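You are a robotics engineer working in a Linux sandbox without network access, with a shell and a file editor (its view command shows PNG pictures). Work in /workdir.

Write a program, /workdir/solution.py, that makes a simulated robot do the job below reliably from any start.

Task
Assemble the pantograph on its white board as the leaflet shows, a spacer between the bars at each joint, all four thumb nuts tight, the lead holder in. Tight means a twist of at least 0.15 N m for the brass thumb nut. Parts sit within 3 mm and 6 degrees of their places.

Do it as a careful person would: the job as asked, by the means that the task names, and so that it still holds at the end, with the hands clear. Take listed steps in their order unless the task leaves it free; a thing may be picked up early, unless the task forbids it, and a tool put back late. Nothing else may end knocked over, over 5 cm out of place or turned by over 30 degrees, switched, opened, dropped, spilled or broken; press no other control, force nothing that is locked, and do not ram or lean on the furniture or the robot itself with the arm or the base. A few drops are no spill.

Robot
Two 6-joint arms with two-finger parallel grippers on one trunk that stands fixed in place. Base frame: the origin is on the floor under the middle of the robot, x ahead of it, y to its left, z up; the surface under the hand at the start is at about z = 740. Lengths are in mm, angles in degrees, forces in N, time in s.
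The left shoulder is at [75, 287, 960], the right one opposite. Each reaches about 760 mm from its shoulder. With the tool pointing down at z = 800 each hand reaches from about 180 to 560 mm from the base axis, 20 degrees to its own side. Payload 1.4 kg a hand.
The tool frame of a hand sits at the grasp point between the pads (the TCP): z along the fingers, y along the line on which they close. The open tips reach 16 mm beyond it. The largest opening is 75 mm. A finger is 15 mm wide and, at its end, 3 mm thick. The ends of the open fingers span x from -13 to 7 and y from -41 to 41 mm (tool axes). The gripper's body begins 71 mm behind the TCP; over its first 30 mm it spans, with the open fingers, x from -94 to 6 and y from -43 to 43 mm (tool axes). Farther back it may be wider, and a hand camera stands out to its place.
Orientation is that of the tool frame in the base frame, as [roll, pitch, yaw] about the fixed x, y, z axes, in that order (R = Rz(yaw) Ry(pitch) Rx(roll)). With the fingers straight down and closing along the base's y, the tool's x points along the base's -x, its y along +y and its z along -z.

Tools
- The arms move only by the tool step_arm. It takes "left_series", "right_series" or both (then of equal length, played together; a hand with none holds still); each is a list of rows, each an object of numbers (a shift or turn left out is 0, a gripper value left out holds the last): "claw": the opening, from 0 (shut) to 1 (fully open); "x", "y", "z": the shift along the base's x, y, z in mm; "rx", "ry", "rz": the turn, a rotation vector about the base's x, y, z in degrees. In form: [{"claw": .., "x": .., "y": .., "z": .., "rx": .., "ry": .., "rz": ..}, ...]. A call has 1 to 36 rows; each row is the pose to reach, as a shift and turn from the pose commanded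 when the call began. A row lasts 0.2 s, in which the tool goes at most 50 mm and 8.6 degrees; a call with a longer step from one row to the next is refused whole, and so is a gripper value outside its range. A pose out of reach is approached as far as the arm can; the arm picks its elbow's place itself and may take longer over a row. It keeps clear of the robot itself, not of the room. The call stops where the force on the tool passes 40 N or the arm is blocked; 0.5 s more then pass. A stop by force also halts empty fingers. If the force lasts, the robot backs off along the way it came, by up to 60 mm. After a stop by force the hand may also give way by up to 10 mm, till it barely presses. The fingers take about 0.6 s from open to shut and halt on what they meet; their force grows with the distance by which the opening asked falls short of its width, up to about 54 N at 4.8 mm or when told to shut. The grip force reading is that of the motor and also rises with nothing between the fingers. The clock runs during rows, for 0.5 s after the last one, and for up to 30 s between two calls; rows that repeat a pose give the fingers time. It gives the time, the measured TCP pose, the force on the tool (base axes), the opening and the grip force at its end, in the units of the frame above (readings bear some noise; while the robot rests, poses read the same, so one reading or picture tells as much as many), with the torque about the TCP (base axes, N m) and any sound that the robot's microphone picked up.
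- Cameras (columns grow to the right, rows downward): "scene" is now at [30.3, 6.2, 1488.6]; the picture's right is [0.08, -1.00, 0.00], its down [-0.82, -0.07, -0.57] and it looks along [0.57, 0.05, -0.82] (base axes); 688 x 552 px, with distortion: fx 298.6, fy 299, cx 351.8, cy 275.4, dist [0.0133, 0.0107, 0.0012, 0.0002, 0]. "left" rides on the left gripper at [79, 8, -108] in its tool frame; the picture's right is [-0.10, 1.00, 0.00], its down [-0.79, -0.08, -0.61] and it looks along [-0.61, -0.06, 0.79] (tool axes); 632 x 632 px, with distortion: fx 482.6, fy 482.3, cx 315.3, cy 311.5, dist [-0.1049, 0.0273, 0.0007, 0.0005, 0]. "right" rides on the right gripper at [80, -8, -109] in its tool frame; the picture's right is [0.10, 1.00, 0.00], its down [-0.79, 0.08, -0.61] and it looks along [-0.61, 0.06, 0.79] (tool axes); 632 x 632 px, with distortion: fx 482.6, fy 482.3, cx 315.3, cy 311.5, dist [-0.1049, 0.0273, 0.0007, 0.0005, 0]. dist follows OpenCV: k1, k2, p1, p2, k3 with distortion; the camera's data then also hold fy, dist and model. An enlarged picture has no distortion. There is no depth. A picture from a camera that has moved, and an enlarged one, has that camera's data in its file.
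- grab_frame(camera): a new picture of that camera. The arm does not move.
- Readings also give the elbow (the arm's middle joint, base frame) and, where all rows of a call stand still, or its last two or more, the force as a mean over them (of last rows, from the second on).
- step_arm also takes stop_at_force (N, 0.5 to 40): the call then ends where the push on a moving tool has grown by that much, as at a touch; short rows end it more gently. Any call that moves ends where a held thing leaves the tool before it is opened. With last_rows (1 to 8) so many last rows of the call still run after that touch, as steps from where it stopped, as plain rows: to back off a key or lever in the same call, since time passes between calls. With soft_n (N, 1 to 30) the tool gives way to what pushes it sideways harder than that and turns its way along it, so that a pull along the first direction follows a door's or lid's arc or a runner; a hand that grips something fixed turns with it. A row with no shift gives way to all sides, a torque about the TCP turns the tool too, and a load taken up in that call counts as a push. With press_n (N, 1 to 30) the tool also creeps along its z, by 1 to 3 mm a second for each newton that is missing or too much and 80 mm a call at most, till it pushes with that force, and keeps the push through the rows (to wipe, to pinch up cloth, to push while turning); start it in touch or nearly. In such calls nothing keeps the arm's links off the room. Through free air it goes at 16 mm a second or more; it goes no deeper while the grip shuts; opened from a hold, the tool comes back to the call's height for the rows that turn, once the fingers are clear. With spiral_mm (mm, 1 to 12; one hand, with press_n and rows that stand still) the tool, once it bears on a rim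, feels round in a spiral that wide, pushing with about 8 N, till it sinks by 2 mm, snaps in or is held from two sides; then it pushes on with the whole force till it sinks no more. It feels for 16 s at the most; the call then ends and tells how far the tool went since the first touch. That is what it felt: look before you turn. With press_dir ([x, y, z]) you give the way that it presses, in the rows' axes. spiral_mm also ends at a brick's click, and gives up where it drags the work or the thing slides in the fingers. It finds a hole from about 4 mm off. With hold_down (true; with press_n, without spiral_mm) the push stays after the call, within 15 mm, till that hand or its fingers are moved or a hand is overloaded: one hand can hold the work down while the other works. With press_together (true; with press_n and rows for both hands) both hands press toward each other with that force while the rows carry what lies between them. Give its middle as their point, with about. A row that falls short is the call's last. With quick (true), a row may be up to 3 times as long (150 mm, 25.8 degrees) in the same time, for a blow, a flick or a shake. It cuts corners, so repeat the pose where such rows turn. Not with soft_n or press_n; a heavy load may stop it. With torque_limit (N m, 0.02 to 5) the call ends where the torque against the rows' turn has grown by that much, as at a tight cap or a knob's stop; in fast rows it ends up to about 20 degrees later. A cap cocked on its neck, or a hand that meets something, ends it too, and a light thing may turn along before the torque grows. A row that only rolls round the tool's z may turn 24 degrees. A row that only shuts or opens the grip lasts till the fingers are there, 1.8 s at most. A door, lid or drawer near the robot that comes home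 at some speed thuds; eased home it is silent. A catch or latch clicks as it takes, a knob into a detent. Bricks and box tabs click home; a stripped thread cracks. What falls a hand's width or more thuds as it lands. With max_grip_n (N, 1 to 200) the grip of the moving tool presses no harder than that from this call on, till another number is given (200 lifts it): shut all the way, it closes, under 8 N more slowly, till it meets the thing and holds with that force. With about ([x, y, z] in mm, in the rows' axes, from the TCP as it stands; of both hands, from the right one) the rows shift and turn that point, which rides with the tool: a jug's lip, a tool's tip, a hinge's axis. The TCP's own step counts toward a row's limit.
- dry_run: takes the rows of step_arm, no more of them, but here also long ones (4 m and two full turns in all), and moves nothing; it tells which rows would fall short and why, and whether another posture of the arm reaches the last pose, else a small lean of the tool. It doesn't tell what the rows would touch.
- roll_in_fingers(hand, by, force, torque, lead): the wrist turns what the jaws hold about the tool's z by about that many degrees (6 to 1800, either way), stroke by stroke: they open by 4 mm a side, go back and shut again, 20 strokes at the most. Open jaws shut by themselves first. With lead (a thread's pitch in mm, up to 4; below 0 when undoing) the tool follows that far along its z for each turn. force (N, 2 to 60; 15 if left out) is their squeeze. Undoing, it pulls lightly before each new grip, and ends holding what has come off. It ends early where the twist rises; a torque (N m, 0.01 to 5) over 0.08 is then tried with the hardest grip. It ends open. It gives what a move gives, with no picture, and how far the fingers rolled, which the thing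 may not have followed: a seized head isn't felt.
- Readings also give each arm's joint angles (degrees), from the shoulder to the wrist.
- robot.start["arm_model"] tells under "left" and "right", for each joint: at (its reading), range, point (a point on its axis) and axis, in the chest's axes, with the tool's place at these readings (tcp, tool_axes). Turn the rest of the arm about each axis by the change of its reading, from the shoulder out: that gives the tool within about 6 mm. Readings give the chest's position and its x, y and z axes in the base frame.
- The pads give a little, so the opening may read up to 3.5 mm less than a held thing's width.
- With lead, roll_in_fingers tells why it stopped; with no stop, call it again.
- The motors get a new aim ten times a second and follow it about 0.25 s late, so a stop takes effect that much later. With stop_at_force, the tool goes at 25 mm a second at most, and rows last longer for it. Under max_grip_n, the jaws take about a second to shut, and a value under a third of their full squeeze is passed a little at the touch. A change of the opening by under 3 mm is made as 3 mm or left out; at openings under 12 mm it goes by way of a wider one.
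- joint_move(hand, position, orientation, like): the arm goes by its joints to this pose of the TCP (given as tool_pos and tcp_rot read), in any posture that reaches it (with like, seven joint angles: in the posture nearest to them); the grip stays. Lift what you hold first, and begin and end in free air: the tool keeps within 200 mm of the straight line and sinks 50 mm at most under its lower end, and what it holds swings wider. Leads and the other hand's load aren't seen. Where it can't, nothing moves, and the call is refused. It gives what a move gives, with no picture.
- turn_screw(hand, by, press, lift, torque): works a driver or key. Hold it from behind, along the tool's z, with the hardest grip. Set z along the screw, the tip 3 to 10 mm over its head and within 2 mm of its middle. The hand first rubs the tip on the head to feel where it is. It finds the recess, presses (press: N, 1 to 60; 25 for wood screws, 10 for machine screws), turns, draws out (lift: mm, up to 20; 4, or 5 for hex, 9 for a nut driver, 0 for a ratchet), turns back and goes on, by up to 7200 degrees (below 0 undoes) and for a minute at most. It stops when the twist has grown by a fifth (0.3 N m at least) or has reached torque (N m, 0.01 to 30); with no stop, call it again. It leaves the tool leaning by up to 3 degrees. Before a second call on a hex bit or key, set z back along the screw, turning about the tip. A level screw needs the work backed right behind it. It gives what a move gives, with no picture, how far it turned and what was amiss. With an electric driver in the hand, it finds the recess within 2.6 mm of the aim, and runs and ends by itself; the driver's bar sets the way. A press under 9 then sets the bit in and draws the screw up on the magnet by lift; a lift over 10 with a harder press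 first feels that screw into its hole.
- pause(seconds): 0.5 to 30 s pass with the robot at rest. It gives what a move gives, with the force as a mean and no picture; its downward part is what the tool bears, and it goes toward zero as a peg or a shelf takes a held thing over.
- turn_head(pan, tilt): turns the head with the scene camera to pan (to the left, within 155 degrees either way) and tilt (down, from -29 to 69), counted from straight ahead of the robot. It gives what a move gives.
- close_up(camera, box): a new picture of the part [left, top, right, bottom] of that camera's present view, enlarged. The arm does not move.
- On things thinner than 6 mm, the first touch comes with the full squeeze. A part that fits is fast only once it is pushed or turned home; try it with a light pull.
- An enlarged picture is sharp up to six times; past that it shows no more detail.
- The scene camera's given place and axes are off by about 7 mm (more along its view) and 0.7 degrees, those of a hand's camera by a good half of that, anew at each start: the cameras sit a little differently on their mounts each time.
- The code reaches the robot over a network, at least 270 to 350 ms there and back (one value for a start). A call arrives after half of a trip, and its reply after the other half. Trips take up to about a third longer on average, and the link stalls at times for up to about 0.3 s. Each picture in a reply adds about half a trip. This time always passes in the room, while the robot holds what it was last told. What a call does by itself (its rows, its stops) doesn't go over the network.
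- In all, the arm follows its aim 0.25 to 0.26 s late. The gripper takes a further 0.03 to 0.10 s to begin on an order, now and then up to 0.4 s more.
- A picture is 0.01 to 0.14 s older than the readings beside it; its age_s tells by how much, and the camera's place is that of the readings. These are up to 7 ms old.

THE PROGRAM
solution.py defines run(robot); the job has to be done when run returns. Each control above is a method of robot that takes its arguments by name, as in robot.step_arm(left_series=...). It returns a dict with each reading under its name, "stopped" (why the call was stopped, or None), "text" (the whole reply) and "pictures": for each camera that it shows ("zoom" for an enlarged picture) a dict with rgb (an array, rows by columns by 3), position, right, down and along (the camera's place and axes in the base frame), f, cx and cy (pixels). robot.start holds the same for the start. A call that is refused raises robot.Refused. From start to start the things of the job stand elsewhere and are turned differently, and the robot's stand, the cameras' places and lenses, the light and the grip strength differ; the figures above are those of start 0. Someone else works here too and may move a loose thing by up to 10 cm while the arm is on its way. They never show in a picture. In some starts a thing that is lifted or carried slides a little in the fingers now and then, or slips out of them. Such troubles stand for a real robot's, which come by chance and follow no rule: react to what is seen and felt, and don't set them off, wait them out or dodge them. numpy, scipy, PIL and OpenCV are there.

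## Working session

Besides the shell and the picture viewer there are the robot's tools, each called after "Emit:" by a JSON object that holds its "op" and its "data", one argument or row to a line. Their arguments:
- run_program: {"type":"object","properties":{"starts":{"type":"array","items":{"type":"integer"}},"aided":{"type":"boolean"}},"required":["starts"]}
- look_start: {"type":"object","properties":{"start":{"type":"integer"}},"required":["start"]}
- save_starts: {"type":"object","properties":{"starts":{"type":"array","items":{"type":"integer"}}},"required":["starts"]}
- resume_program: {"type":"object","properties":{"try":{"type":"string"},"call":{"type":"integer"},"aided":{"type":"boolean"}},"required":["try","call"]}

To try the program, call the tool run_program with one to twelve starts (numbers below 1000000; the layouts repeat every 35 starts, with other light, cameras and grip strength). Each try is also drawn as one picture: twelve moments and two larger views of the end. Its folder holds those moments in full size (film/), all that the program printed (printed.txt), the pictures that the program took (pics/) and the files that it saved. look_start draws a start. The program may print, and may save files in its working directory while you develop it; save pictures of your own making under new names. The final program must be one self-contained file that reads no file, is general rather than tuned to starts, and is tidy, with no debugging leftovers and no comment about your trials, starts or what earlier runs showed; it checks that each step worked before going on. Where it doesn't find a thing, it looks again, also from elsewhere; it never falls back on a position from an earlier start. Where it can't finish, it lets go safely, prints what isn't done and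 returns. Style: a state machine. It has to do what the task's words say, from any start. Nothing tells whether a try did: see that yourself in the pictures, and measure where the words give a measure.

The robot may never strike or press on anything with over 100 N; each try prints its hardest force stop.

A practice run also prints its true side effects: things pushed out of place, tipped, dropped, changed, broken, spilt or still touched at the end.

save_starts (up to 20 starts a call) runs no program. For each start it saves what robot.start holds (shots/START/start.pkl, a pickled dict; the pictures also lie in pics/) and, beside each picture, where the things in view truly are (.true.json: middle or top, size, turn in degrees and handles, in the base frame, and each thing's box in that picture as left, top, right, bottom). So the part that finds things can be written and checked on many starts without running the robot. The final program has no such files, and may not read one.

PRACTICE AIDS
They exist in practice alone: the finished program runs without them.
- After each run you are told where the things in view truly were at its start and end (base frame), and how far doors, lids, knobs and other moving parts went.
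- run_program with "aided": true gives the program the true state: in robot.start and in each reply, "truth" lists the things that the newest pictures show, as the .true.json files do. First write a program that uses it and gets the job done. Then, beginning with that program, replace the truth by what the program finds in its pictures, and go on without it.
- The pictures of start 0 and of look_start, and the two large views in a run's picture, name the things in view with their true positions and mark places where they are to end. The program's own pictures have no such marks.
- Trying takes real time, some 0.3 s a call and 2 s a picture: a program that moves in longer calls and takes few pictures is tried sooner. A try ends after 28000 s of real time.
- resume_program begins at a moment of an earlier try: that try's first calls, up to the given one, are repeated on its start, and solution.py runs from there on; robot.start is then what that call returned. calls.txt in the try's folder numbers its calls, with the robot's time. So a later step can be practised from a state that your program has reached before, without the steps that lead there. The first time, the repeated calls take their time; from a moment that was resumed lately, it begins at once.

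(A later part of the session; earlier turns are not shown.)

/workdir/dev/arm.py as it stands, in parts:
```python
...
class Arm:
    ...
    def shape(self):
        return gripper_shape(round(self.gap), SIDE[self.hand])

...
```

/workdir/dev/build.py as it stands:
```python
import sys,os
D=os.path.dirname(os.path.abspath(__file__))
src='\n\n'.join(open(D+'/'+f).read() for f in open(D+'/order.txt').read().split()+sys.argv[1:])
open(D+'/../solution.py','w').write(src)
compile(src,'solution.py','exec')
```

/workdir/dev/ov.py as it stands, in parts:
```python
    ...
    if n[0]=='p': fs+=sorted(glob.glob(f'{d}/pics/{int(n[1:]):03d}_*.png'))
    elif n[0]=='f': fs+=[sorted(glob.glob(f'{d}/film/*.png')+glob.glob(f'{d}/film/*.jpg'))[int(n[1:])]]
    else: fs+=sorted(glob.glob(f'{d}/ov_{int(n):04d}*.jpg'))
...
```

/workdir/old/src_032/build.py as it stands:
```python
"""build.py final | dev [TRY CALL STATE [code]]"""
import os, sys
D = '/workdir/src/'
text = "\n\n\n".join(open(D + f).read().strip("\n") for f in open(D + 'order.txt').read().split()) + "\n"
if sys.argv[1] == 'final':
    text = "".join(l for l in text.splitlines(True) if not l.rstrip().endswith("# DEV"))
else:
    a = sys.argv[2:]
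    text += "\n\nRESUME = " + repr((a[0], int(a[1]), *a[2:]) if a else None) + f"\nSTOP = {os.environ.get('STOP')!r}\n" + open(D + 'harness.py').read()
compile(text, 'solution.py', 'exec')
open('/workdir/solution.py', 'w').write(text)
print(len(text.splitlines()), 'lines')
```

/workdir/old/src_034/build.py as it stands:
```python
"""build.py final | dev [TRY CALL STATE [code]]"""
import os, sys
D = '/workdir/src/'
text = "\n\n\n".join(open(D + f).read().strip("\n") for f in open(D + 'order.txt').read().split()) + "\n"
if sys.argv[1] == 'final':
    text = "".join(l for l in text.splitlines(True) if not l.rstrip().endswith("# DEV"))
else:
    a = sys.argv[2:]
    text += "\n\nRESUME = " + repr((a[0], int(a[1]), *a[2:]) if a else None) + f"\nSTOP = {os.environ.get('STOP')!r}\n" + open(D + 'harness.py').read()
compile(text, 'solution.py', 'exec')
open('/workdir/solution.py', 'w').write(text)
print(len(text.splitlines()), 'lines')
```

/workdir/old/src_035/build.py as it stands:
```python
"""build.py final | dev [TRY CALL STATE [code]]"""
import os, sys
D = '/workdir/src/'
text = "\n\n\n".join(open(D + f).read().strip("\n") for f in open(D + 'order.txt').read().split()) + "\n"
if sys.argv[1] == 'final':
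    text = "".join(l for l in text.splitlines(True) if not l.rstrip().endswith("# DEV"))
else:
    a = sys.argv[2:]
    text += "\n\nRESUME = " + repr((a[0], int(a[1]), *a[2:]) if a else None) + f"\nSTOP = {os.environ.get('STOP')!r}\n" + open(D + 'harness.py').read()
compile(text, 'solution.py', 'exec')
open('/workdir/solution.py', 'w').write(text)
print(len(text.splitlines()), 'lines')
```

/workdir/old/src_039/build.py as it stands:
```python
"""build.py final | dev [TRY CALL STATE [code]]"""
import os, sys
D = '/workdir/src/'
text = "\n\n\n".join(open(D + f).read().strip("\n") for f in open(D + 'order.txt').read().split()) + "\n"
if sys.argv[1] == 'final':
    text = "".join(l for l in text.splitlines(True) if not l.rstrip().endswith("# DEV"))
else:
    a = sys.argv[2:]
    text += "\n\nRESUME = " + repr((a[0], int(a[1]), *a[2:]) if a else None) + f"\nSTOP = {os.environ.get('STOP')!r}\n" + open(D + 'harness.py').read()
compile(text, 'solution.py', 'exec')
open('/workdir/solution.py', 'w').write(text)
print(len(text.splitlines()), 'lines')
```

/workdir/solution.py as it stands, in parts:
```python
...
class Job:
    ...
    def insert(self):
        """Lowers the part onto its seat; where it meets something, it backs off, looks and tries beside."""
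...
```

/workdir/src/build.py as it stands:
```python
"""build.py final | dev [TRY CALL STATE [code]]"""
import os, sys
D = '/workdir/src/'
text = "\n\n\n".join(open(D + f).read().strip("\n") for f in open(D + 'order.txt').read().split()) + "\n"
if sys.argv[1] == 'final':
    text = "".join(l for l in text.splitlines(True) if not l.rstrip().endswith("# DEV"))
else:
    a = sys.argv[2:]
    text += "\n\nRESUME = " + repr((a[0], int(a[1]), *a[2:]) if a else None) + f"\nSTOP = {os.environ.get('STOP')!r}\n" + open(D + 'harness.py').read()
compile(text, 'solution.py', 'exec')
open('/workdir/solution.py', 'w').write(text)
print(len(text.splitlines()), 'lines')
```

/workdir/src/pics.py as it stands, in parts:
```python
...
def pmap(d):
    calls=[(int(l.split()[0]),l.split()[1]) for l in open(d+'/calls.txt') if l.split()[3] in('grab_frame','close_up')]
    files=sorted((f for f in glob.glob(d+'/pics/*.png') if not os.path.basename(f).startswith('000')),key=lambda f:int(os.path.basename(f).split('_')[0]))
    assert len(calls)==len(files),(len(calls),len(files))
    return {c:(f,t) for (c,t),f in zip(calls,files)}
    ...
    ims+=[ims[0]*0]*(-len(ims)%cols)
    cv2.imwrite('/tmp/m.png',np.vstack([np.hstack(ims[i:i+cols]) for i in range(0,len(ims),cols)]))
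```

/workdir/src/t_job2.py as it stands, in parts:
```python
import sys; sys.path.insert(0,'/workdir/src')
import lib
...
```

Emit:
{"op": "resume_program", "data": {
  "try": "039_start193",
  "call": 739,
  "aided": true
}}

```text
start 193: the program ran to its end; ended at 1701 s after 56 calls; force stops 0; side effects: none; picture: runs/042_start193/film.png
truly, at the start (base frame, mm): pantograph board middle [526.0, 50.0, 763.0], turned -88.0 degrees; long brown bar middle [503.0, 325.0, 764.0], turned 0.0 degrees; short pale bar middle [503.0, 385.0, 764.0], turned 0.0 degrees; long blue bar middle [503.0, 443.0, 764.0], turned 0.0 degrees; short pale bar middle [503.0, 267.0, 764.0], turned 0.0 degrees; black pivot middle [553.0, -175.0, 772.0], turned -82.0 degrees; white spacer middle [478.0, -175.0, 759.0], turned -90.0 degrees; black pivot middle [606.0, -366.0, 772.0], turned 84.0 degrees; white spacer middle [478.0, -230.0, 759.0], turned -90.0 degrees; black pivot middle [682.0, -164.0, 750.0], turned 114.0 degrees; white spacer middle [478.0, -285.0, 759.0], turned -90.0 degrees; red tracer pivot middle [534.0, -219.0, 772.0], turned 7.0 degrees; white spacer middle [478.0, -340.0, 759.0], turned -90.0 degrees; green pencil socket middle [514.0, -387.0, 769.0], turned -107.0 degrees; orange lead holder middle [620.0, -285.0, 803.0], turned -90.0 degrees; brass thumb nut middle [398.0, -175.0, 755.0], turned -90.0 degrees
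truly, at the end (base frame, mm): pantograph board middle [527.0, 50.0, 763.0], turned -88.0 degrees; long brown bar middle [532.0, 111.0, 771.0], turned -33.0 degrees; short pale bar middle [488.0, 79.0, 781.0], turned 35.0 degrees; long blue bar middle [535.0, -11.0, 781.0], turned -144.0 degrees; short pale bar middle [489.0, 18.0, 771.0], turned -33.0 degrees; black pivot middle [532.0, 111.0, 773.0], turned -89.0 degrees; black pivot middle [624.0, 52.0, 773.0], turned 91.0 degrees; black pivot middle [535.0, -11.0, 773.0], turned -90.0 degrees; white spacer middle [443.0, 48.0, 776.0], turned -68.0 degrees; red tracer pivot middle [444.0, 48.0, 773.0], turned 2.0 degrees; white spacer middle [532.0, 110.0, 776.0], turned -87.0 degrees; green pencil socket middle [447.0, -74.0, 770.0], turned -88.0 degrees; orange lead holder middle [620.0, -285.0, 803.0], turned -90.0 degrees; brass thumb nut middle [624.0, 52.0, 790.0], turned -80.0 degrees; brass thumb nut middle [532.0, 111.0, 790.0], turned -102.0 degrees; brass thumb nut middle [444.0, 48.0, 796.0], turned -14.0 degrees
```

```bash
cd /workdir; d=$(ls -d runs/04*_start193 | tail -1); echo $d; cut -c1-230 $d/log.txt | grep -v -E "search|settle|seen|merit"; python3 src/build.py final
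```

```text
runs/042_start193
[739 1591s] {'OPENBLAS_NUM_THREADS': '1', 'OMP_NUM_THREADS': '1'} 2
[739 1591s] left [ 0.4  1.5  0.8  0.   0.2 -0.1]
[739 1591s] right [-0.4  0.6  0.6  0.1  0.1 -0.2]
[741 1591s] board 0.92 2276 [-1.4 -0.9 -0.  -0.  -0.  -0. ]
[742 1591s] mat 0.98 726 [-1.2 -1.2 -0.  -0.   0.  -0. ]
[743 1591s] mat 0.98 450 [-1.2 -0.4 -0.   0.   0.  -0. ]
[744 1591s] == CHOOSE real 11 cpu 3
[744 1591s] == FETCH real 24 cpu 16
[744 1591s] FETCH thumb nut on the tracer joint right cost 10.55 at [ 478.3 -208.1  758.7] lean 49.89 width 25.0 skew -8 slack 3.0 roll 0.04 margin 22.84
[744 1591s]   viewpoint 40.0 0.0 0.0 158 258 372
[746 1614s] loose thumb nut [ 1.3 -0.7  0.5 -2.8  0.5 -3.1] 0.81 270 truth [476.0, -215.0, 760.0] tilt 152 yaw 175.0 d [2.4 1.1 0.9] mytilt 152.6
[746 1614s]     way up 152.62 0.34 0.29
[749 1621s] gripped 23.5 [-0.3  0.3  0.6 -0.1  0.1 -0. ]
[751 1622s] load thumb nut [ 0.7 -0.1 -0.8  0.1 -0.3 -0.7] 0.79 224 truth [478.0, -215.0, 814.0] tilt 153 yaw 174.0 d [3.7 1.3 0.8] mytilt 152.8
[751 1622s]     way up 152.78 0.87 0.26
[751 1622s] == CARRY real 60 cpu 17
[751 1622s] CARRY False [ 495.9 -363.8  761.3] lean 23.2
[753 1627s] load thumb nut [ 0.2  0.1 -0.2  0.1 -0.1 -0.7] 1.0 227 truth [493.0, -371.0, 818.0] tilt 90 yaw 158.0 d [5.6 1.4 0.9] mytilt 89.9
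[753 1627s] == LAY_DOWN real 68 cpu 17
[759 1637s] == FETCH real 81 cpu 17
[759 1637s] FETCH thumb nut on the tracer joint right cost 2.88 at [ 495.9 -363.8  761.3] lean 42.0 width 25.0 skew 0 slack 3.0 roll 0.0 margin 34.72
[759 1637s]   viewpoint 0.0 0.0 0.0 271 271 331
[761 1644s] loose thumb nut [-0.2  3.   0.4 -0.   0.3  0.3] 0.97 270 truth [496.0, -372.0, 762.0] tilt 90 yaw 157.0 d [ 4.5  1.1 -0.3] mytilt 90.3
[761 1644s]     way up 90.33 0.52 0.1
[764 1650s] gripped 23.5 [-0.2 -0.2 -0.3  0.   0.3 -0.1]
[766 1652s] load thumb nut [-2.  -0.  -0.6 -0.   0.2  0. ] 0.99 204 truth [494.0, -371.0, 821.0] tilt 90 yaw 157.0 d [5.8 1.1 1.6] mytilt 90.6
[766 1652s]     way up 90.63 0.62 0.0
[766 1652s] == CARRY real 98 cpu 18
[766 1652s] CARRY True [445.3  55.4 798.5] lean 48.2
[768 1659s] load thumb nut [-0.1  0.   0.1 -0.  -0.   0. ] 0.95 204 truth [446.0, 45.0, 817.0] tilt 1 yaw -14.0 d [-0.1  0.5 -0.2] mytilt 0.4
[768 1659s] == INSERT real 110 cpu 18
[769 1659s] board [ 0.3  2.8 -0.3  0.  -0.   0.2] 0.9 1221
[769 1659s]   line (0, 0) 13.0 [[1.4, -4.4, 10.6], [1.5, -4.4, 10.6]] [-0.2  0.4 -0.5]
[771 1663s] board [ 1.2 -1.9 -0.2  0.  -0.  -0.3] 0.9 1731
[771 1663s]   line (0, 0) 13.0 [[-2.0, 2.4, -0.2], [-2.0, 2.4, -0.2]] [-0.2  0.   0.1]
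[773 1666s] board [ 0.4 -0.  -0.3  0.   0.   0. ] 0.89 1853
[773 1666s]   line (0, 0) 13.0 [[0.0, 0.9, 0.9], [0.0, 0.9, 0.9]] [-0.2 -0.1  0. ]
[775 1669s] board [-0.2  0.1 -0.1  0.  -0.  -0. ] 0.89 1909
[775 1669s]   line (0, 0) 13.0 [[-1.3, -1.1, -0.6], [-1.3, -1.1, -0.6]] [ 0.   0.2 -0.1]
[777 1671s] board [-0.4  0.2 -0.2  0.  -0.   0. ] 0.91 1825
[777 1671s]   line (0, 0) 13.0 [[-0.1, 0.8, 0.4], [-0.1, 0.8, 0.4]] [ 0.2 -0.1  0.2]
[778 1674s]   wiggle 6.0 over 6.53 off [-0.7  2.9 12.5  1.1 -0.4  0.6] F[-3.9, -4.6, 6.9] T[0.0, -0.01, 0.02] gap 23.5
[779 1678s]   step 6.0 over 5.94 off [-1.6  3.6 11.9  1.4  0.2  0.4] F[-3.8, -4.9, 8.8] T[0.01, 0.01, 0.01] gap 23.5
[781 1679s] load thumb nut [-0.  -0.   0.   0.   0.2 -0. ] 0.98 204 truth [444.0, 48.0, 802.0] tilt 1 yaw -14.0 d [-0.8  0.4  1.3] mytilt 0.7
[782 1679s] board [-0.8  1.9  0.6  0.  -0.1  0.2] 0.88 1342
[782 1679s]   line (0, 0) 11.94 [[-0.1, -0.5, -2.6], [-0.1, -0.5, -2.6]] [ 0.3  0.7 -0.1]
[784 1682s] board [ 1.2 -2.2 -0.2  0.  -0.  -0.3] 0.9 1738
[784 1682s]   line (0, 0) 11.94 [[-0.6, 1.6, 3.1], [-0.6, 1.6, 3.1]] [-0.3 -0.8  0.5]
[786 1685s] board [ 0.1  0.3 -0.2  0.  -0.   0. ] 0.89 1932
[786 1685s]   line (0, 0) 11.94 [[0.7, 0.1, 0.5], [0.7, 0.1, 0.5]] [-0.1 -0.  -0.2]
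[787 1688s]   wiggle 6.0 over 5.55 off [-1.3  1.8 11.5  0.6 -0.1  0.3] F[-2.6, -3.5, 8.1] T[-0.05, 0.01, -0.02] gap 23.5
[788 1692s]   step 6.0 over 0.71 off [-2.  -0.1  6.7  0.   0.1 -0.3] F[-2.9, -1.6, 1.2] T[0.05, -0.03, -0.06] gap 23.5
[789 1693s]   pressed [-2.  -0.   6.1 -0.   0.2 -0.2] F[-2.9, -3.1, 5.3] T[-0.05, 0.05, -0.06] gap 23.5
[792 1698s] == CHECK real 233 cpu 22
[794 1699s] board [-0.3  0.5 -0.   0.1 -0.   0. ] 0.9 1968
[795 1699s] mounted thumb nut [-0.1 -1.   0.4  0.2 -0.1 -0. ] 0.84 298 truth [444.0, 48.0, 796.0] tilt 0 yaw -14.0 d [-0.1 -1.9  0.9] mytilt 0.2
[795 1699s] == CHOOSE real 240 cpu 23
[795 1699s] == REACH_NUT real 240 cpu 23
[795 1699s] STOPPED
[795 1699s] END ['thumb nut on the tracer joint', 'lead holder in the socket']
2032 lines
```

```bash
cd /workdir; grep -c -E "DEV|log\(|overlay\(|RESUME|open\(" solution.py; awk 'length>120' solution.py | wc -l; diff old/src_039/solution.py solution.py; mkdir -p old/src_043; cp src/*.py src/order.txt solution.py old/src_043/
```

```text
4
0
621a622,627
> def nut_faces():
>     """The edges in which a nut's faces differ: the hole in its plain top, and the collar under its wheel."""
>     shape = Shape().ring(3.3, 13, out=0).ring(4, 0, up=-1, out=0).ring(7.5, 0, up=-1, out=0)
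>     return shape.drum(12.3, 4, 13).drum(7, 0, 4)
> 
> 
623,624c629
<     shape = Shape().ring(12.3, 13).ring(12.3, 4, up=-1).ring(3.3, 13, out=0).ring(3.3, 0, up=-1, out=0)
<     return shape.ring(7, 0, up=-1, out=0).rod(12.3, 4.5, 12.5).drum(12.3, 4, 13).drum(7, 0, 4)
---
>     return nut_faces().ring(12.3, 13).ring(12.3, 4, up=-1).rod(12.3, 4.5, 12.5)
643a649
> NUT_FACES, NUT_OVER = nut_faces(), pose(turn(0, 180), 17 * EZ)
1589a1596,1604
> def true_way_up(view, kind, T):
>     """A fitted pose, turned over if it is that of a nut whose faces show it to lie the other way up."""
>     if kind is not NUT:
>         return T
>     blur, still = max(1.0, 0.2 * view.scale(T[:3, 3])), np.zeros((1, 6))
>     as_is, over = (search_edges(view, [Body(NUT_FACES, way)], way, still, blur)[0] for way in (T, T @ NUT_OVER))
>     return T @ NUT_OVER if over > as_is + 0.1 else T
> 
> 
1600c1615
<     return fit.motion @ part.pose if fit.support > 0.55 else None
---
>     return true_way_up(view, kind, fit.motion @ part.pose) if fit.support > 0.55 else None
1603c1618
< def sight_load(arm, kind, either_way=False):
---
> def sight_load(arm, kind, is_new=False):
1606c1621
<     If asked to, it also tries the part end for end.
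---
>     Of a new load it also makes sure which end of the blue bar, or which face of a nut, is which.
1609c1624
<     askew, ways = (6 * step, 1.5 * step), arm.carried.pose @ flat(0, 0, 0, [0, 180] if either_way else [0])
---
>     askew, ways = (6 * step, 1.5 * step), arm.carried.pose @ flat(0, 0, 0, [0, 180] if is_new and kind is BLUE else [0])
1619c1634
<     arm.load.pose = inv(arm.pose) @ seen
---
>     arm.load.pose = inv(arm.pose) @ (true_way_up(view, kind, seen) if is_new else seen)
1826c1841
<         sight_load(arm, part.kind, either_way=part.kind is BLUE)
---
>         sight_load(arm, part.kind, is_new=True)
```

Emit:
{"op": "run_program", "data": {
  "starts": [211,213,214,218,224,226,229,232,237,243]
}}

```text
start 211: the program ran to its end; ended at 1540 s after 731 calls; force stops 0; side effects: none; picture: runs/043_start211/film.png
truly, at the start (base frame, mm): pantograph board middle [431.0, 106.0, 763.0], turned -92.0 degrees; long brown bar middle [403.0, 375.0, 764.0], turned 0.0 degrees; short pale bar middle [403.0, 435.0, 764.0], turned 0.0 degrees; long blue bar middle [403.0, 493.0, 764.0], turned 0.0 degrees; short pale bar middle [403.0, 317.0, 764.0], turned 0.0 degrees; black pivot middle [262.0, -110.0, 772.0], turned 94.0 degrees; white spacer middle [381.0, -119.0, 759.0], turned -90.0 degrees; black pivot middle [430.0, -141.0, 772.0], turned 130.0 degrees; white spacer middle [381.0, -174.0, 759.0], turned -90.0 degrees; black pivot middle [401.0, -47.0, 757.0], turned -12.0 degrees; white spacer middle [381.0, -229.0, 759.0], turned -90.0 degrees; red tracer pivot middle [321.0, -324.0, 772.0], turned 143.0 degrees; white spacer middle [381.0, -284.0, 759.0], turned -90.0 degrees; green pencil socket middle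 [517.0, -277.0, 769.0], turned -171.0 degrees; orange lead holder middle [524.0, -228.0, 803.0], turned -90.0 degrees; brass thumb nut middle [320.0, -126.0, 755.0], turned 21.0 degrees
truly, at the end (base frame, mm): pantograph board middle [432.0, 106.0, 763.0], turned -92.0 degrees; long brown bar middle [441.0, 166.0, 771.0], turned -36.0 degrees; short pale bar middle [395.0, 138.0, 781.0], turned 32.0 degrees; long blue bar middle [436.0, 45.0, 781.0], turned -148.0 degrees; short pale bar middle [392.0, 77.0, 771.0], turned -36.0 degrees; black pivot middle [529.0, 102.0, 773.0], turned 176.0 degrees; white spacer middle [528.0, 102.0, 776.0], turned -54.0 degrees; black pivot middle [441.0, 167.0, 773.0], turned 177.0 degrees; black pivot middle [436.0, 45.0, 773.0], turned -3.0 degrees; white spacer middle [349.0, 109.0, 776.0], turned -128.0 degrees; red tracer pivot middle [349.0, 109.0, 773.0], turned 176.0 degrees; white spacer middle [437.0, 45.0, 776.0], turned 7.0 degrees; green pencil socket middle [344.0, -13.0, 770.0], turned -92.0 degrees; orange lead holder middle [344.0, -13.0, 801.0], turned -72.0 degrees; brass thumb nut middle [529.0, 102.0, 790.0], turned 22.0 degrees; brass thumb nut middle [441.0, 167.0, 790.0], turned -88.0 degrees

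start 213: the program ran to its end; ended at 1736 s after 784 calls; force stops 0; side effects: none; picture: runs/043_start213/film.png
truly, at the start (base frame, mm): pantograph board middle [502.0, 156.0, 763.0], turned -91.0 degrees; long brown bar middle [503.0, 425.0, 764.0], turned 0.0 degrees; short pale bar middle [503.0, 485.0, 764.0], turned 0.0 degrees; long blue bar middle [503.0, 543.0, 764.0], turned 0.0 degrees; short pale bar middle [503.0, 367.0, 764.0], turned 0.0 degrees; black pivot middle [463.0, -39.0, 772.0], turned 150.0 degrees; white spacer middle [478.0, -75.0, 759.0], turned -90.0 degrees; black pivot middle [581.0, -185.0, 772.0], turned -104.0 degrees; white spacer middle [478.0, -130.0, 759.0], turned -90.0 degrees; black pivot middle [577.0, -2.0, 756.0], turned 8.0 degrees; white spacer middle [478.0, -185.0, 759.0], turned -90.0 degrees; red tracer pivot middle [575.0, -127.0, 772.0], turned 178.0 degrees; white spacer middle [478.0, -240.0, 759.0], turned -90.0 degrees; green pencil socket middle [442.0, -87.0, 769.0], turned -100.0 degrees; orange lead holder middle [620.0, -185.0, 803.0], turned -90.0 degrees; brass thumb nut middle [398.0, -75.0, 755.0], turned -90.0 degrees
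truly, at the end (base frame, mm): pantograph board middle [503.0, 155.0, 763.0], turned -91.0 degrees; long brown bar middle [510.0, 216.0, 771.0], turned -35.0 degrees; short pale bar middle [465.0, 186.0, 781.0], turned 33.0 degrees; long blue bar middle [508.0, 94.0, 781.0], turned -147.0 degrees; short pale bar middle [464.0, 125.0, 771.0], turned -35.0 degrees; black pivot middle [600.0, 154.0, 773.0], turned 179.0 degrees; black pivot middle [511.0, 216.0, 773.0], turned -93.0 degrees; black pivot middle [508.0, 94.0, 773.0], turned 87.0 degrees; white spacer middle [508.0, 94.0, 776.0], turned -107.0 degrees; red tracer pivot middle [419.0, 157.0, 773.0], turned 178.0 degrees; white spacer middle [419.0, 157.0, 776.0], turned -87.0 degrees; green pencil socket middle [417.0, 35.0, 770.0], turned -91.0 degrees; orange lead holder middle [417.0, 35.0, 801.0], turned -73.0 degrees; brass thumb nut middle [600.0, 154.0, 790.0], turned -81.0 degrees; brass thumb nut middle [511.0, 216.0, 790.0], turned -65.0 degrees; brass thumb nut middle [508.0, 94.0, 790.0], turned -164.0 degrees

start 214: the program ran to its end; ended at 2056 s after 910 calls; force stops 0; side effects: none; picture: runs/043_start214/film.png
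truly, at the start (base frame, mm): pantograph board middle [569.0, 101.0, 763.0], turned -89.0 degrees; long brown bar middle [553.0, 375.0, 764.0], turned 0.0 degrees; short pale bar middle [553.0, 435.0, 764.0], turned 0.0 degrees; long blue bar middle [553.0, 493.0, 764.0], turned 0.0 degrees; short pale bar middle [553.0, 317.0, 764.0], turned 0.0 degrees; black pivot middle [699.0, -330.0, 772.0], turned -126.0 degrees; white spacer middle [528.0, -125.0, 759.0], turned -90.0 degrees; black pivot middle [567.0, -310.0, 772.0], turned 170.0 degrees; white spacer middle [528.0, -180.0, 759.0], turned -90.0 degrees; black pivot middle [510.0, -54.0, 757.0], turned 166.0 degrees; white spacer middle [528.0, -235.0, 759.0], turned -90.0 degrees; red tracer pivot middle [681.0, -146.0, 772.0], turned -121.0 degrees; white spacer middle [528.0, -290.0, 759.0], turned -90.0 degrees; green pencil socket middle [622.0, -224.0, 769.0], turned 77.0 degrees; orange lead holder middle [670.0, -235.0, 803.0], turned -90.0 degrees; brass thumb nut middle [448.0, -125.0, 755.0], turned -90.0 degrees
truly, at the end (base frame, mm): pantograph board middle [570.0, 101.0, 763.0], turned -89.0 degrees; long brown bar middle [575.0, 162.0, 771.0], turned -33.0 degrees; short pale bar middle [531.0, 131.0, 781.0], turned 36.0 degrees; long blue bar middle [577.0, 41.0, 781.0], turned -145.0 degrees; short pale bar middle [532.0, 70.0, 771.0], turned -33.0 degrees; black pivot middle [578.0, 40.0, 773.0], turned -89.0 degrees; black pivot middle [575.0, 162.0, 773.0], turned -180.0 degrees; white spacer middle [575.0, 162.0, 776.0], turned -49.0 degrees; black pivot middle [667.0, 103.0, 773.0], turned -179.0 degrees; white spacer middle [578.0, 41.0, 776.0], turned -88.0 degrees; red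 tracer pivot middle [486.0, 99.0, 773.0], turned -90.0 degrees; white spacer middle [487.0, 99.0, 776.0], turned -88.0 degrees; green pencil socket middle [489.0, -22.0, 770.0], turned 91.0 degrees; orange lead holder middle [489.0, -22.0, 801.0], turned -46.0 degrees; brass thumb nut middle [667.0, 103.0, 790.0], turned -78.0 degrees; brass thumb nut middle [575.0, 162.0, 790.0], turned 2.0 degrees
fetch: the part slipped out of the fingers

start 218: the program ran to its end; ended at 1762 s after 769 calls; force stops 0; side effects: none; picture: runs/043_start218/film.png
truly, at the start (base frame, mm): pantograph board middle [459.0, 94.0, 763.0], turned -93.0 degrees; long brown bar middle [453.0, 375.0, 764.0], turned 0.0 degrees; short pale bar middle [453.0, 435.0, 764.0], turned 0.0 degrees; long blue bar middle [453.0, 493.0, 764.0], turned 0.0 degrees; short pale bar middle [453.0, 317.0, 764.0], turned 0.0 degrees; black pivot middle [550.0, -378.0, 750.0], turned -55.0 degrees; white spacer middle [436.0, -123.0, 759.0], turned -89.0 degrees; black pivot middle [539.0, -252.0, 772.0], turned -18.0 degrees; white spacer middle [436.0, -178.0, 759.0], turned -89.0 degrees; black pivot middle [611.0, -277.0, 772.0], turned -46.0 degrees; white spacer middle [437.0, -233.0, 759.0], turned -89.0 degrees; red tracer pivot middle [482.0, -303.0, 772.0], turned 125.0 degrees; white spacer middle [438.0, -288.0, 759.0], turned -89.0 degrees; green pencil socket middle [564.0, -185.0, 769.0], turned 156.0 degrees; orange lead holder middle [579.0, -231.0, 803.0], turned -89.0 degrees; brass thumb nut middle [368.0, -126.0, 755.0], turned -109.0 degrees
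truly, at the end (base frame, mm): pantograph board middle [403.0, 109.0, 763.0], turned -96.0 degrees; long brown bar middle [416.0, 169.0, 771.0], turned -40.0 degrees; short pale bar middle [368.0, 143.0, 781.0], turned 29.0 degrees; long blue bar middle [404.0, 48.0, 781.0], turned -152.0 degrees; short pale bar middle [362.0, 83.0, 771.0], turned -40.0 degrees; black pivot middle [404.0, 48.0, 773.0], turned -6.0 degrees; black pivot middle [500.0, 100.0, 773.0], turned -7.0 degrees; white spacer middle [320.0, 118.0, 776.0], turned -33.0 degrees; black pivot middle [416.0, 169.0, 773.0], turned -7.0 degrees; white spacer middle [500.0, 100.0, 776.0], turned -157.0 degrees; red tracer pivot middle [321.0, 117.0, 773.0], turned 173.0 degrees; white spacer middle [403.0, 48.0, 776.0], turned -75.0 degrees; green pencil socket middle [309.0, -4.0, 770.0], turned 174.0 degrees; orange lead holder middle [309.0, -4.0, 801.0], turned -56.0 degrees; brass thumb nut middle [500.0, 100.0, 790.0], turned -107.0 degrees; brass thumb nut middle [416.0, 169.0, 790.0], turned -127.0 degrees
calibrate: the board has been moved

start 224: the program ran to its end; ended at 1669 s after 766 calls; force stops 0; side effects: none; picture: runs/043_start224/film.png
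truly, at the start (base frame, mm): pantograph board middle [469.0, 150.0, 763.0], turned -90.0 degrees; long brown bar middle [503.0, 425.0, 764.0], turned 0.0 degrees; short pale bar middle [503.0, 485.0, 764.0], turned 0.0 degrees; long blue bar middle [503.0, 543.0, 764.0], turned 0.0 degrees; short pale bar middle [503.0, 367.0, 764.0], turned 0.0 degrees; black pivot middle [689.0, -250.0, 750.0], turned -123.0 degrees; white spacer middle [478.0, -75.0, 759.0], turned -90.0 degrees; black pivot middle [472.0, -281.0, 772.0], turned 101.0 degrees; white spacer middle [478.0, -130.0, 759.0], turned -90.0 degrees; black pivot middle [686.0, -165.0, 750.0], turned -65.0 degrees; white spacer middle [478.0, -185.0, 759.0], turned -90.0 degrees; red tracer pivot middle [547.0, -229.0, 772.0], turned 10.0 degrees; white spacer middle [478.0, -240.0, 759.0], turned -90.0 degrees; green pencil socket middle [603.0, -140.0, 769.0], turned 130.0 degrees; orange lead holder middle [621.0, -185.0, 803.0], turned -90.0 degrees; brass thumb nut middle [398.0, -75.0, 755.0], turned -90.0 degrees
truly, at the end (base frame, mm): pantograph board middle [469.0, 149.0, 763.0], turned -90.0 degrees; long brown bar middle [475.0, 210.0, 771.0], turned -34.0 degrees; short pale bar middle [430.0, 180.0, 781.0], turned 34.0 degrees; long blue bar middle [475.0, 88.0, 781.0], turned -146.0 degrees; short pale bar middle [430.0, 118.0, 771.0], turned -34.0 degrees; black pivot middle [475.0, 210.0, 773.0], turned -91.0 degrees; black pivot middle [566.0, 149.0, 773.0], turned 90.0 degrees; black pivot middle [476.0, 88.0, 773.0], turned -2.0 degrees; white spacer middle [476.0, 88.0, 776.0], turned -109.0 degrees; red tracer pivot middle [385.0, 149.0, 773.0], turned 89.0 degrees; white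 spacer middle [385.0, 148.0, 776.0], turned -109.0 degrees; green pencil socket middle [386.0, 26.0, 770.0], turned -180.0 degrees; orange lead holder middle [386.0, 27.0, 801.0], turned -66.0 degrees; brass thumb nut middle [566.0, 149.0, 790.0], turned -103.0 degrees; brass thumb nut middle [475.0, 210.0, 790.0], turned -82.0 degrees; brass thumb nut middle [476.0, 88.0, 790.0], turned -164.0 degrees

start 226: the program ran to its end; ended at 1710 s after 785 calls; force stops 0; side effects: none; picture: runs/043_start226/film.png
truly, at the start (base frame, mm): pantograph board middle [520.0, 2.0, 763.0], turned -91.0 degrees; long brown bar middle [503.0, 275.0, 764.0], turned 0.0 degrees; short pale bar middle [503.0, 335.0, 764.0], turned 0.0 degrees; long blue bar middle [503.0, 393.0, 764.0], turned 0.0 degrees; short pale bar middle [503.0, 217.0, 764.0], turned 0.0 degrees; black pivot middle [557.0, -150.0, 758.0], turned -69.0 degrees; white spacer middle [478.0, -225.0, 759.0], turned -90.0 degrees; black pivot middle [615.0, -286.0, 772.0], turned 49.0 degrees; white spacer middle [478.0, -280.0, 759.0], turned -90.0 degrees; black pivot middle [645.0, -236.0, 772.0], turned -105.0 degrees; white spacer middle [478.0, -335.0, 759.0], turned -90.0 degrees; white spacer middle [478.0, -390.0, 759.0], turned -90.0 degrees; green pencil socket middle [548.0, -355.0, 769.0], turned 51.0 degrees; orange lead holder middle [620.0, -335.0, 803.0], turned -90.0 degrees; brass thumb nut middle [398.0, -225.0, 755.0], turned -90.0 degrees; brass thumb nut middle [398.0, -280.0, 755.0], turned -90.0 degrees
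truly, at the end (base frame, mm): pantograph board middle [519.0, 2.0, 763.0], turned -91.0 degrees; long brown bar middle [527.0, 62.0, 771.0], turned -35.0 degrees; short pale bar middle [482.0, 33.0, 781.0], turned 34.0 degrees; long blue bar middle [525.0, -59.0, 781.0], turned -147.0 degrees; short pale bar middle [481.0, -28.0, 771.0], turned -35.0 degrees; black pivot middle [525.0, -59.0, 773.0], turned -91.0 degrees; white spacer middle [616.0, 0.0, 776.0], turned -106.0 degrees; black pivot middle [527.0, 63.0, 773.0], turned 88.0 degrees; white spacer middle [436.0, 3.0, 776.0], turned -73.0 degrees; black pivot middle [617.0, 1.0, 773.0], turned -91.0 degrees; white spacer middle [527.0, 63.0, 776.0], turned 31.0 degrees; red tracer pivot middle [436.0, 3.0, 773.0], turned 88.0 degrees; white spacer middle [525.0, -59.0, 776.0], turned 27.0 degrees; green pencil socket middle [435.0, -119.0, 770.0], turned 89.0 degrees; orange lead holder middle [435.0, -119.0, 801.0], turned -31.0 degrees; brass thumb nut middle [527.0, 63.0, 790.0], turned -164.0 degrees

start 229: the program ran to its end; ended at 1568 s after 706 calls; force stops 0; side effects: none; picture: runs/043_start229/film.png
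truly, at the start (base frame, mm): pantograph board middle [438.0, 43.0, 763.0], turned -90.0 degrees; long brown bar middle [453.0, 325.0, 764.0], turned 0.0 degrees; short pale bar middle [453.0, 385.0, 764.0], turned 0.0 degrees; long blue bar middle [453.0, 443.0, 764.0], turned 0.0 degrees; short pale bar middle [453.0, 267.0, 764.0], turned 0.0 degrees; black pivot middle [602.0, -316.0, 772.0], turned -157.0 degrees; white spacer middle [428.0, -175.0, 759.0], turned -90.0 degrees; black pivot middle [499.0, -243.0, 772.0], turned -7.0 degrees; white spacer middle [428.0, -230.0, 759.0], turned -90.0 degrees; black pivot middle [620.0, -267.0, 767.0], turned -47.0 degrees; white spacer middle [428.0, -285.0, 759.0], turned -90.0 degrees; red tracer pivot middle [583.0, -207.0, 772.0], turned -31.0 degrees; white spacer middle [428.0, -340.0, 759.0], turned -90.0 degrees; green pencil socket middle [494.0, -312.0, 769.0], turned 10.0 degrees; orange lead holder middle [570.0, -285.0, 803.0], turned -90.0 degrees; brass thumb nut middle [348.0, -175.0, 755.0], turned -90.0 degrees
truly, at the end (base frame, mm): pantograph board middle [438.0, 43.0, 763.0], turned -90.0 degrees; long brown bar middle [445.0, 104.0, 771.0], turned -34.0 degrees; short pale bar middle [400.0, 73.0, 781.0], turned 35.0 degrees; long blue bar middle [446.0, -18.0, 781.0], turned -146.0 degrees; short pale bar middle [400.0, 12.0, 771.0], turned -34.0 degrees; black pivot middle [445.0, 104.0, 773.0], turned 180.0 degrees; black pivot middle [535.0, 44.0, 773.0], turned -1.0 degrees; white spacer middle [446.0, -18.0, 776.0], turned -130.0 degrees; black pivot middle [446.0, -18.0, 773.0], turned -1.0 degrees; white spacer middle [355.0, 42.0, 776.0], turned -128.0 degrees; red tracer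 pivot middle [355.0, 42.0, 773.0], turned 0.0 degrees; white spacer middle [535.0, 43.0, 776.0], turned 31.0 degrees; green pencil socket middle [356.0, -80.0, 770.0], turned -180.0 degrees; orange lead holder middle [356.0, -80.0, 801.0], turned -69.0 degrees; brass thumb nut middle [535.0, 44.0, 790.0], turned -82.0 degrees; brass thumb nut middle [446.0, -18.0, 790.0], turned -102.0 degrees

start 232: the program ran to its end; ended at 1589 s after 712 calls; force stops 0; side effects: none; picture: runs/043_start232/film.png
truly, at the start (base frame, mm): pantograph board middle [480.0, 201.0, 763.0], turned -86.0 degrees; long brown bar middle [453.0, 475.0, 764.0], turned 0.0 degrees; short pale bar middle [453.0, 535.0, 764.0], turned 0.0 degrees; long blue bar middle [453.0, 593.0, 764.0], turned 0.0 degrees; short pale bar middle [453.0, 417.0, 764.0], turned 0.0 degrees; black pivot middle [462.0, -1.0, 772.0], turned 100.0 degrees; white spacer middle [428.0, -25.0, 759.0], turned -90.0 degrees; black pivot middle [474.0, -73.0, 772.0], turned 137.0 degrees; white spacer middle [428.0, -80.0, 759.0], turned -90.0 degrees; black pivot middle [560.0, -18.0, 772.0], turned -70.0 degrees; white spacer middle [428.0, -135.0, 759.0], turned -90.0 degrees; white spacer middle [428.0, -190.0, 759.0], turned -90.0 degrees; green pencil socket middle [593.0, -197.0, 769.0], turned -102.0 degrees; orange lead holder middle [571.0, -135.0, 803.0], turned -90.0 degrees; brass thumb nut middle [348.0, -25.0, 755.0], turned -90.0 degrees; brass thumb nut middle [359.0, -83.0, 755.0], turned -159.0 degrees
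truly, at the end (base frame, mm): pantograph board middle [479.0, 201.0, 763.0], turned -86.0 degrees; long brown bar middle [482.0, 262.0, 771.0], turned -30.0 degrees; short pale bar middle [439.0, 229.0, 781.0], turned 38.0 degrees; long blue bar middle [490.0, 141.0, 781.0], turned -142.0 degrees; short pale bar middle [443.0, 167.0, 771.0], turned -30.0 degrees; black pivot middle [576.0, 208.0, 773.0], turned 93.0 degrees; black pivot middle [482.0, 262.0, 773.0], turned -176.0 degrees; black pivot middle [491.0, 141.0, 773.0], turned -87.0 degrees; white spacer middle [491.0, 141.0, 776.0], turned -46.0 degrees; red tracer pivot middle [397.0, 195.0, 773.0], turned -87.0 degrees; white spacer middle [396.0, 194.0, 776.0], turned 15.0 degrees; green pencil socket middle [406.0, 73.0, 770.0], turned -86.0 degrees; orange lead holder middle [406.0, 73.0, 801.0], turned -54.0 degrees; brass thumb nut middle [576.0, 208.0, 790.0], turned -38.0 degrees; brass thumb nut middle [482.0, 262.0, 790.0], turned 14.0 degrees; brass thumb nut middle [491.0, 141.0, 790.0], turned -71.0 degrees

start 237: the program ran to its end; ended at 1976 s after 890 calls; force stops 0; side effects: none; picture: runs/043_start237/film.png
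truly, at the start (base frame, mm): pantograph board middle [480.0, 96.0, 763.0], turned -84.0 degrees; long brown bar middle [503.0, 375.0, 764.0], turned 0.0 degrees; short pale bar middle [503.0, 435.0, 764.0], turned 0.0 degrees; long blue bar middle [503.0, 493.0, 764.0], turned 0.0 degrees; short pale bar middle [503.0, 317.0, 764.0], turned 0.0 degrees; black pivot middle [690.0, -175.0, 750.0], turned 156.0 degrees; white spacer middle [478.0, -125.0, 759.0], turned -90.0 degrees; black pivot middle [513.0, -211.0, 772.0], turned -163.0 degrees; white spacer middle [478.0, -180.0, 759.0], turned -90.0 degrees; black pivot middle [685.0, -121.0, 750.0], turned -118.0 degrees; white spacer middle [478.0, -235.0, 759.0], turned -90.0 degrees; red tracer pivot middle [619.0, -181.0, 772.0], turned -159.0 degrees; white spacer middle [478.0, -290.0, 759.0], turned -90.0 degrees; green pencil socket middle [508.0, -327.0, 769.0], turned 158.0 degrees; orange lead holder middle [620.0, -235.0, 803.0], turned -90.0 degrees; brass thumb nut middle [398.0, -125.0, 755.0], turned -90.0 degrees
truly, at the end (base frame, mm): pantograph board middle [522.0, 82.0, 763.0], turned -83.0 degrees; long brown bar middle [520.0, 144.0, 771.0], turned -27.0 degrees; short pale bar middle [480.0, 107.0, 781.0], turned 42.0 degrees; long blue bar middle [536.0, 23.0, 781.0], turned -139.0 degrees; short pale bar middle [488.0, 46.0, 771.0], turned -27.0 degrees; black pivot middle [521.0, 144.0, 773.0], turned -84.0 degrees; white spacer middle [617.0, 95.0, 776.0], turned -64.0 degrees; black pivot middle [618.0, 95.0, 773.0], turned -83.0 degrees; white spacer middle [537.0, 22.0, 776.0], turned -116.0 degrees; black pivot middle [536.0, 23.0, 773.0], turned -84.0 degrees; white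 spacer middle [520.0, 143.0, 776.0], turned -101.0 degrees; red tracer pivot middle [439.0, 71.0, 773.0], turned -84.0 degrees; white spacer middle [439.0, 71.0, 776.0], turned -122.0 degrees; green pencil socket middle [455.0, -49.0, 770.0], turned -173.0 degrees; orange lead holder middle [455.0, -49.0, 801.0], turned -66.0 degrees; brass thumb nut middle [521.0, 144.0, 790.0], turned -100.0 degrees
calibrate: the board has been moved
fetch: the part slipped out of the fingers

start 243: the program ran to its end; ended at 1627 s after 737 calls; force stops 0; side effects: none; picture: runs/043_start243/film.png
truly, at the start (base frame, mm): pantograph board middle [514.0, 152.0, 763.0], turned -88.0 degrees; long brown bar middle [503.0, 425.0, 764.0], turned 0.0 degrees; short pale bar middle [503.0, 485.0, 764.0], turned 0.0 degrees; long blue bar middle [503.0, 543.0, 764.0], turned 0.0 degrees; short pale bar middle [503.0, 367.0, 764.0], turned 0.0 degrees; black pivot middle [468.0, -1.0, 758.0], turned 110.0 degrees; white spacer middle [478.0, -75.0, 759.0], turned -90.0 degrees; black pivot middle [569.0, -252.0, 772.0], turned -135.0 degrees; white spacer middle [478.0, -130.0, 759.0], turned -90.0 degrees; black pivot middle [567.0, -66.0, 772.0], turned 117.0 degrees; white spacer middle [478.0, -185.0, 759.0], turned -90.0 degrees; red tracer pivot middle [440.0, -152.0, 772.0], turned -160.0 degrees; white spacer middle [478.0, -240.0, 759.0], turned -90.0 degrees; green pencil socket middle [597.0, -115.0, 769.0], turned -147.0 degrees; orange lead holder middle [621.0, -185.0, 803.0], turned -90.0 degrees; brass thumb nut middle [384.0, -84.0, 755.0], turned -19.0 degrees
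truly, at the end (base frame, mm): pantograph board middle [514.0, 152.0, 763.0], turned -88.0 degrees; long brown bar middle [519.0, 212.0, 771.0], turned -32.0 degrees; short pale bar middle [475.0, 180.0, 781.0], turned 36.0 degrees; long blue bar middle [523.0, 91.0, 781.0], turned -144.0 degrees; short pale bar middle [477.0, 119.0, 771.0], turned -32.0 degrees; black pivot middle [524.0, 91.0, 773.0], turned 0.0 degrees; black pivot middle [519.0, 213.0, 773.0], turned -89.0 degrees; black pivot middle [611.0, 155.0, 773.0], turned 92.0 degrees; white spacer middle [524.0, 91.0, 776.0], turned -108.0 degrees; red tracer pivot middle [431.0, 149.0, 773.0], turned -90.0 degrees; white spacer middle [431.0, 149.0, 776.0], turned -107.0 degrees; green pencil socket middle [436.0, 27.0, 770.0], turned -88.0 degrees; orange lead holder middle [436.0, 27.0, 801.0], turned -57.0 degrees; brass thumb nut middle [611.0, 155.0, 790.0], turned 12.0 degrees; brass thumb nut middle [519.0, 213.0, 790.0], turned -83.0 degrees; brass thumb nut middle [524.0, 91.0, 790.0], turned -81.0 degrees
```

```bash
cd /workdir; cmp solution.py runs/043_start211/solution.py && echo same; cat > /tmp/e.py <<'EOF'
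import sys,glob,cv2,numpy as np
sys.path.insert(0,'/workdir/src')
from pics import pmap
rows=[]
for d in sorted(glob.glob('/workdir/runs/043_start*')):
    m=pmap(d); cs=sorted(m)
    after=[cs[i+1] for i in range(1,len(cs)-1) if cs[i]-cs[i-1]>24]
    f=sorted(glob.glob(d+'/film/*.png'))[-1]; im=cv2.imread(f); h,w=im.shape[:2]
    tiles=[im[int(h*.3):int(h*.72),int(w*.2):int(w*.8)]]+[cv2.imread(m[c][0]) for c in after[:4]]+[cv2.imread(m[cs[-2]][0])]
    print(d[-3:],len(after),open(d+'/printed.txt').read().strip().split('\n'))
    tiles=[cv2.resize(((t/255.)**0.8*255).astype(np.uint8),(360 if i==0 else 200,200),interpolation=cv2.INTER_AREA) for i,t in enumerate(tiles)]
    tiles+=[np.zeros((200,200,3),np.uint8)]*(6-len(tiles))
    r=np.hstack(tiles); cv2.putText(r,d[-3:],(4,20),0,0.7,(0,255,255),2); rows.append(r)
cv2.imwrite('/tmp/m.png',np.vstack(rows))
EOF
python3 /tmp/e.py
```

```text
same
211 4 ['']
213 4 ['']
214 4 ['fetch: the part slipped out of the fingers']
218 4 ['calibrate: the board has been moved']
224 4 ['']
226 4 ['']
229 4 ['']
232 4 ['']
237 4 ['calibrate: the board has been moved', 'fetch: the part slipped out of the fingers']
243 4 ['']
```

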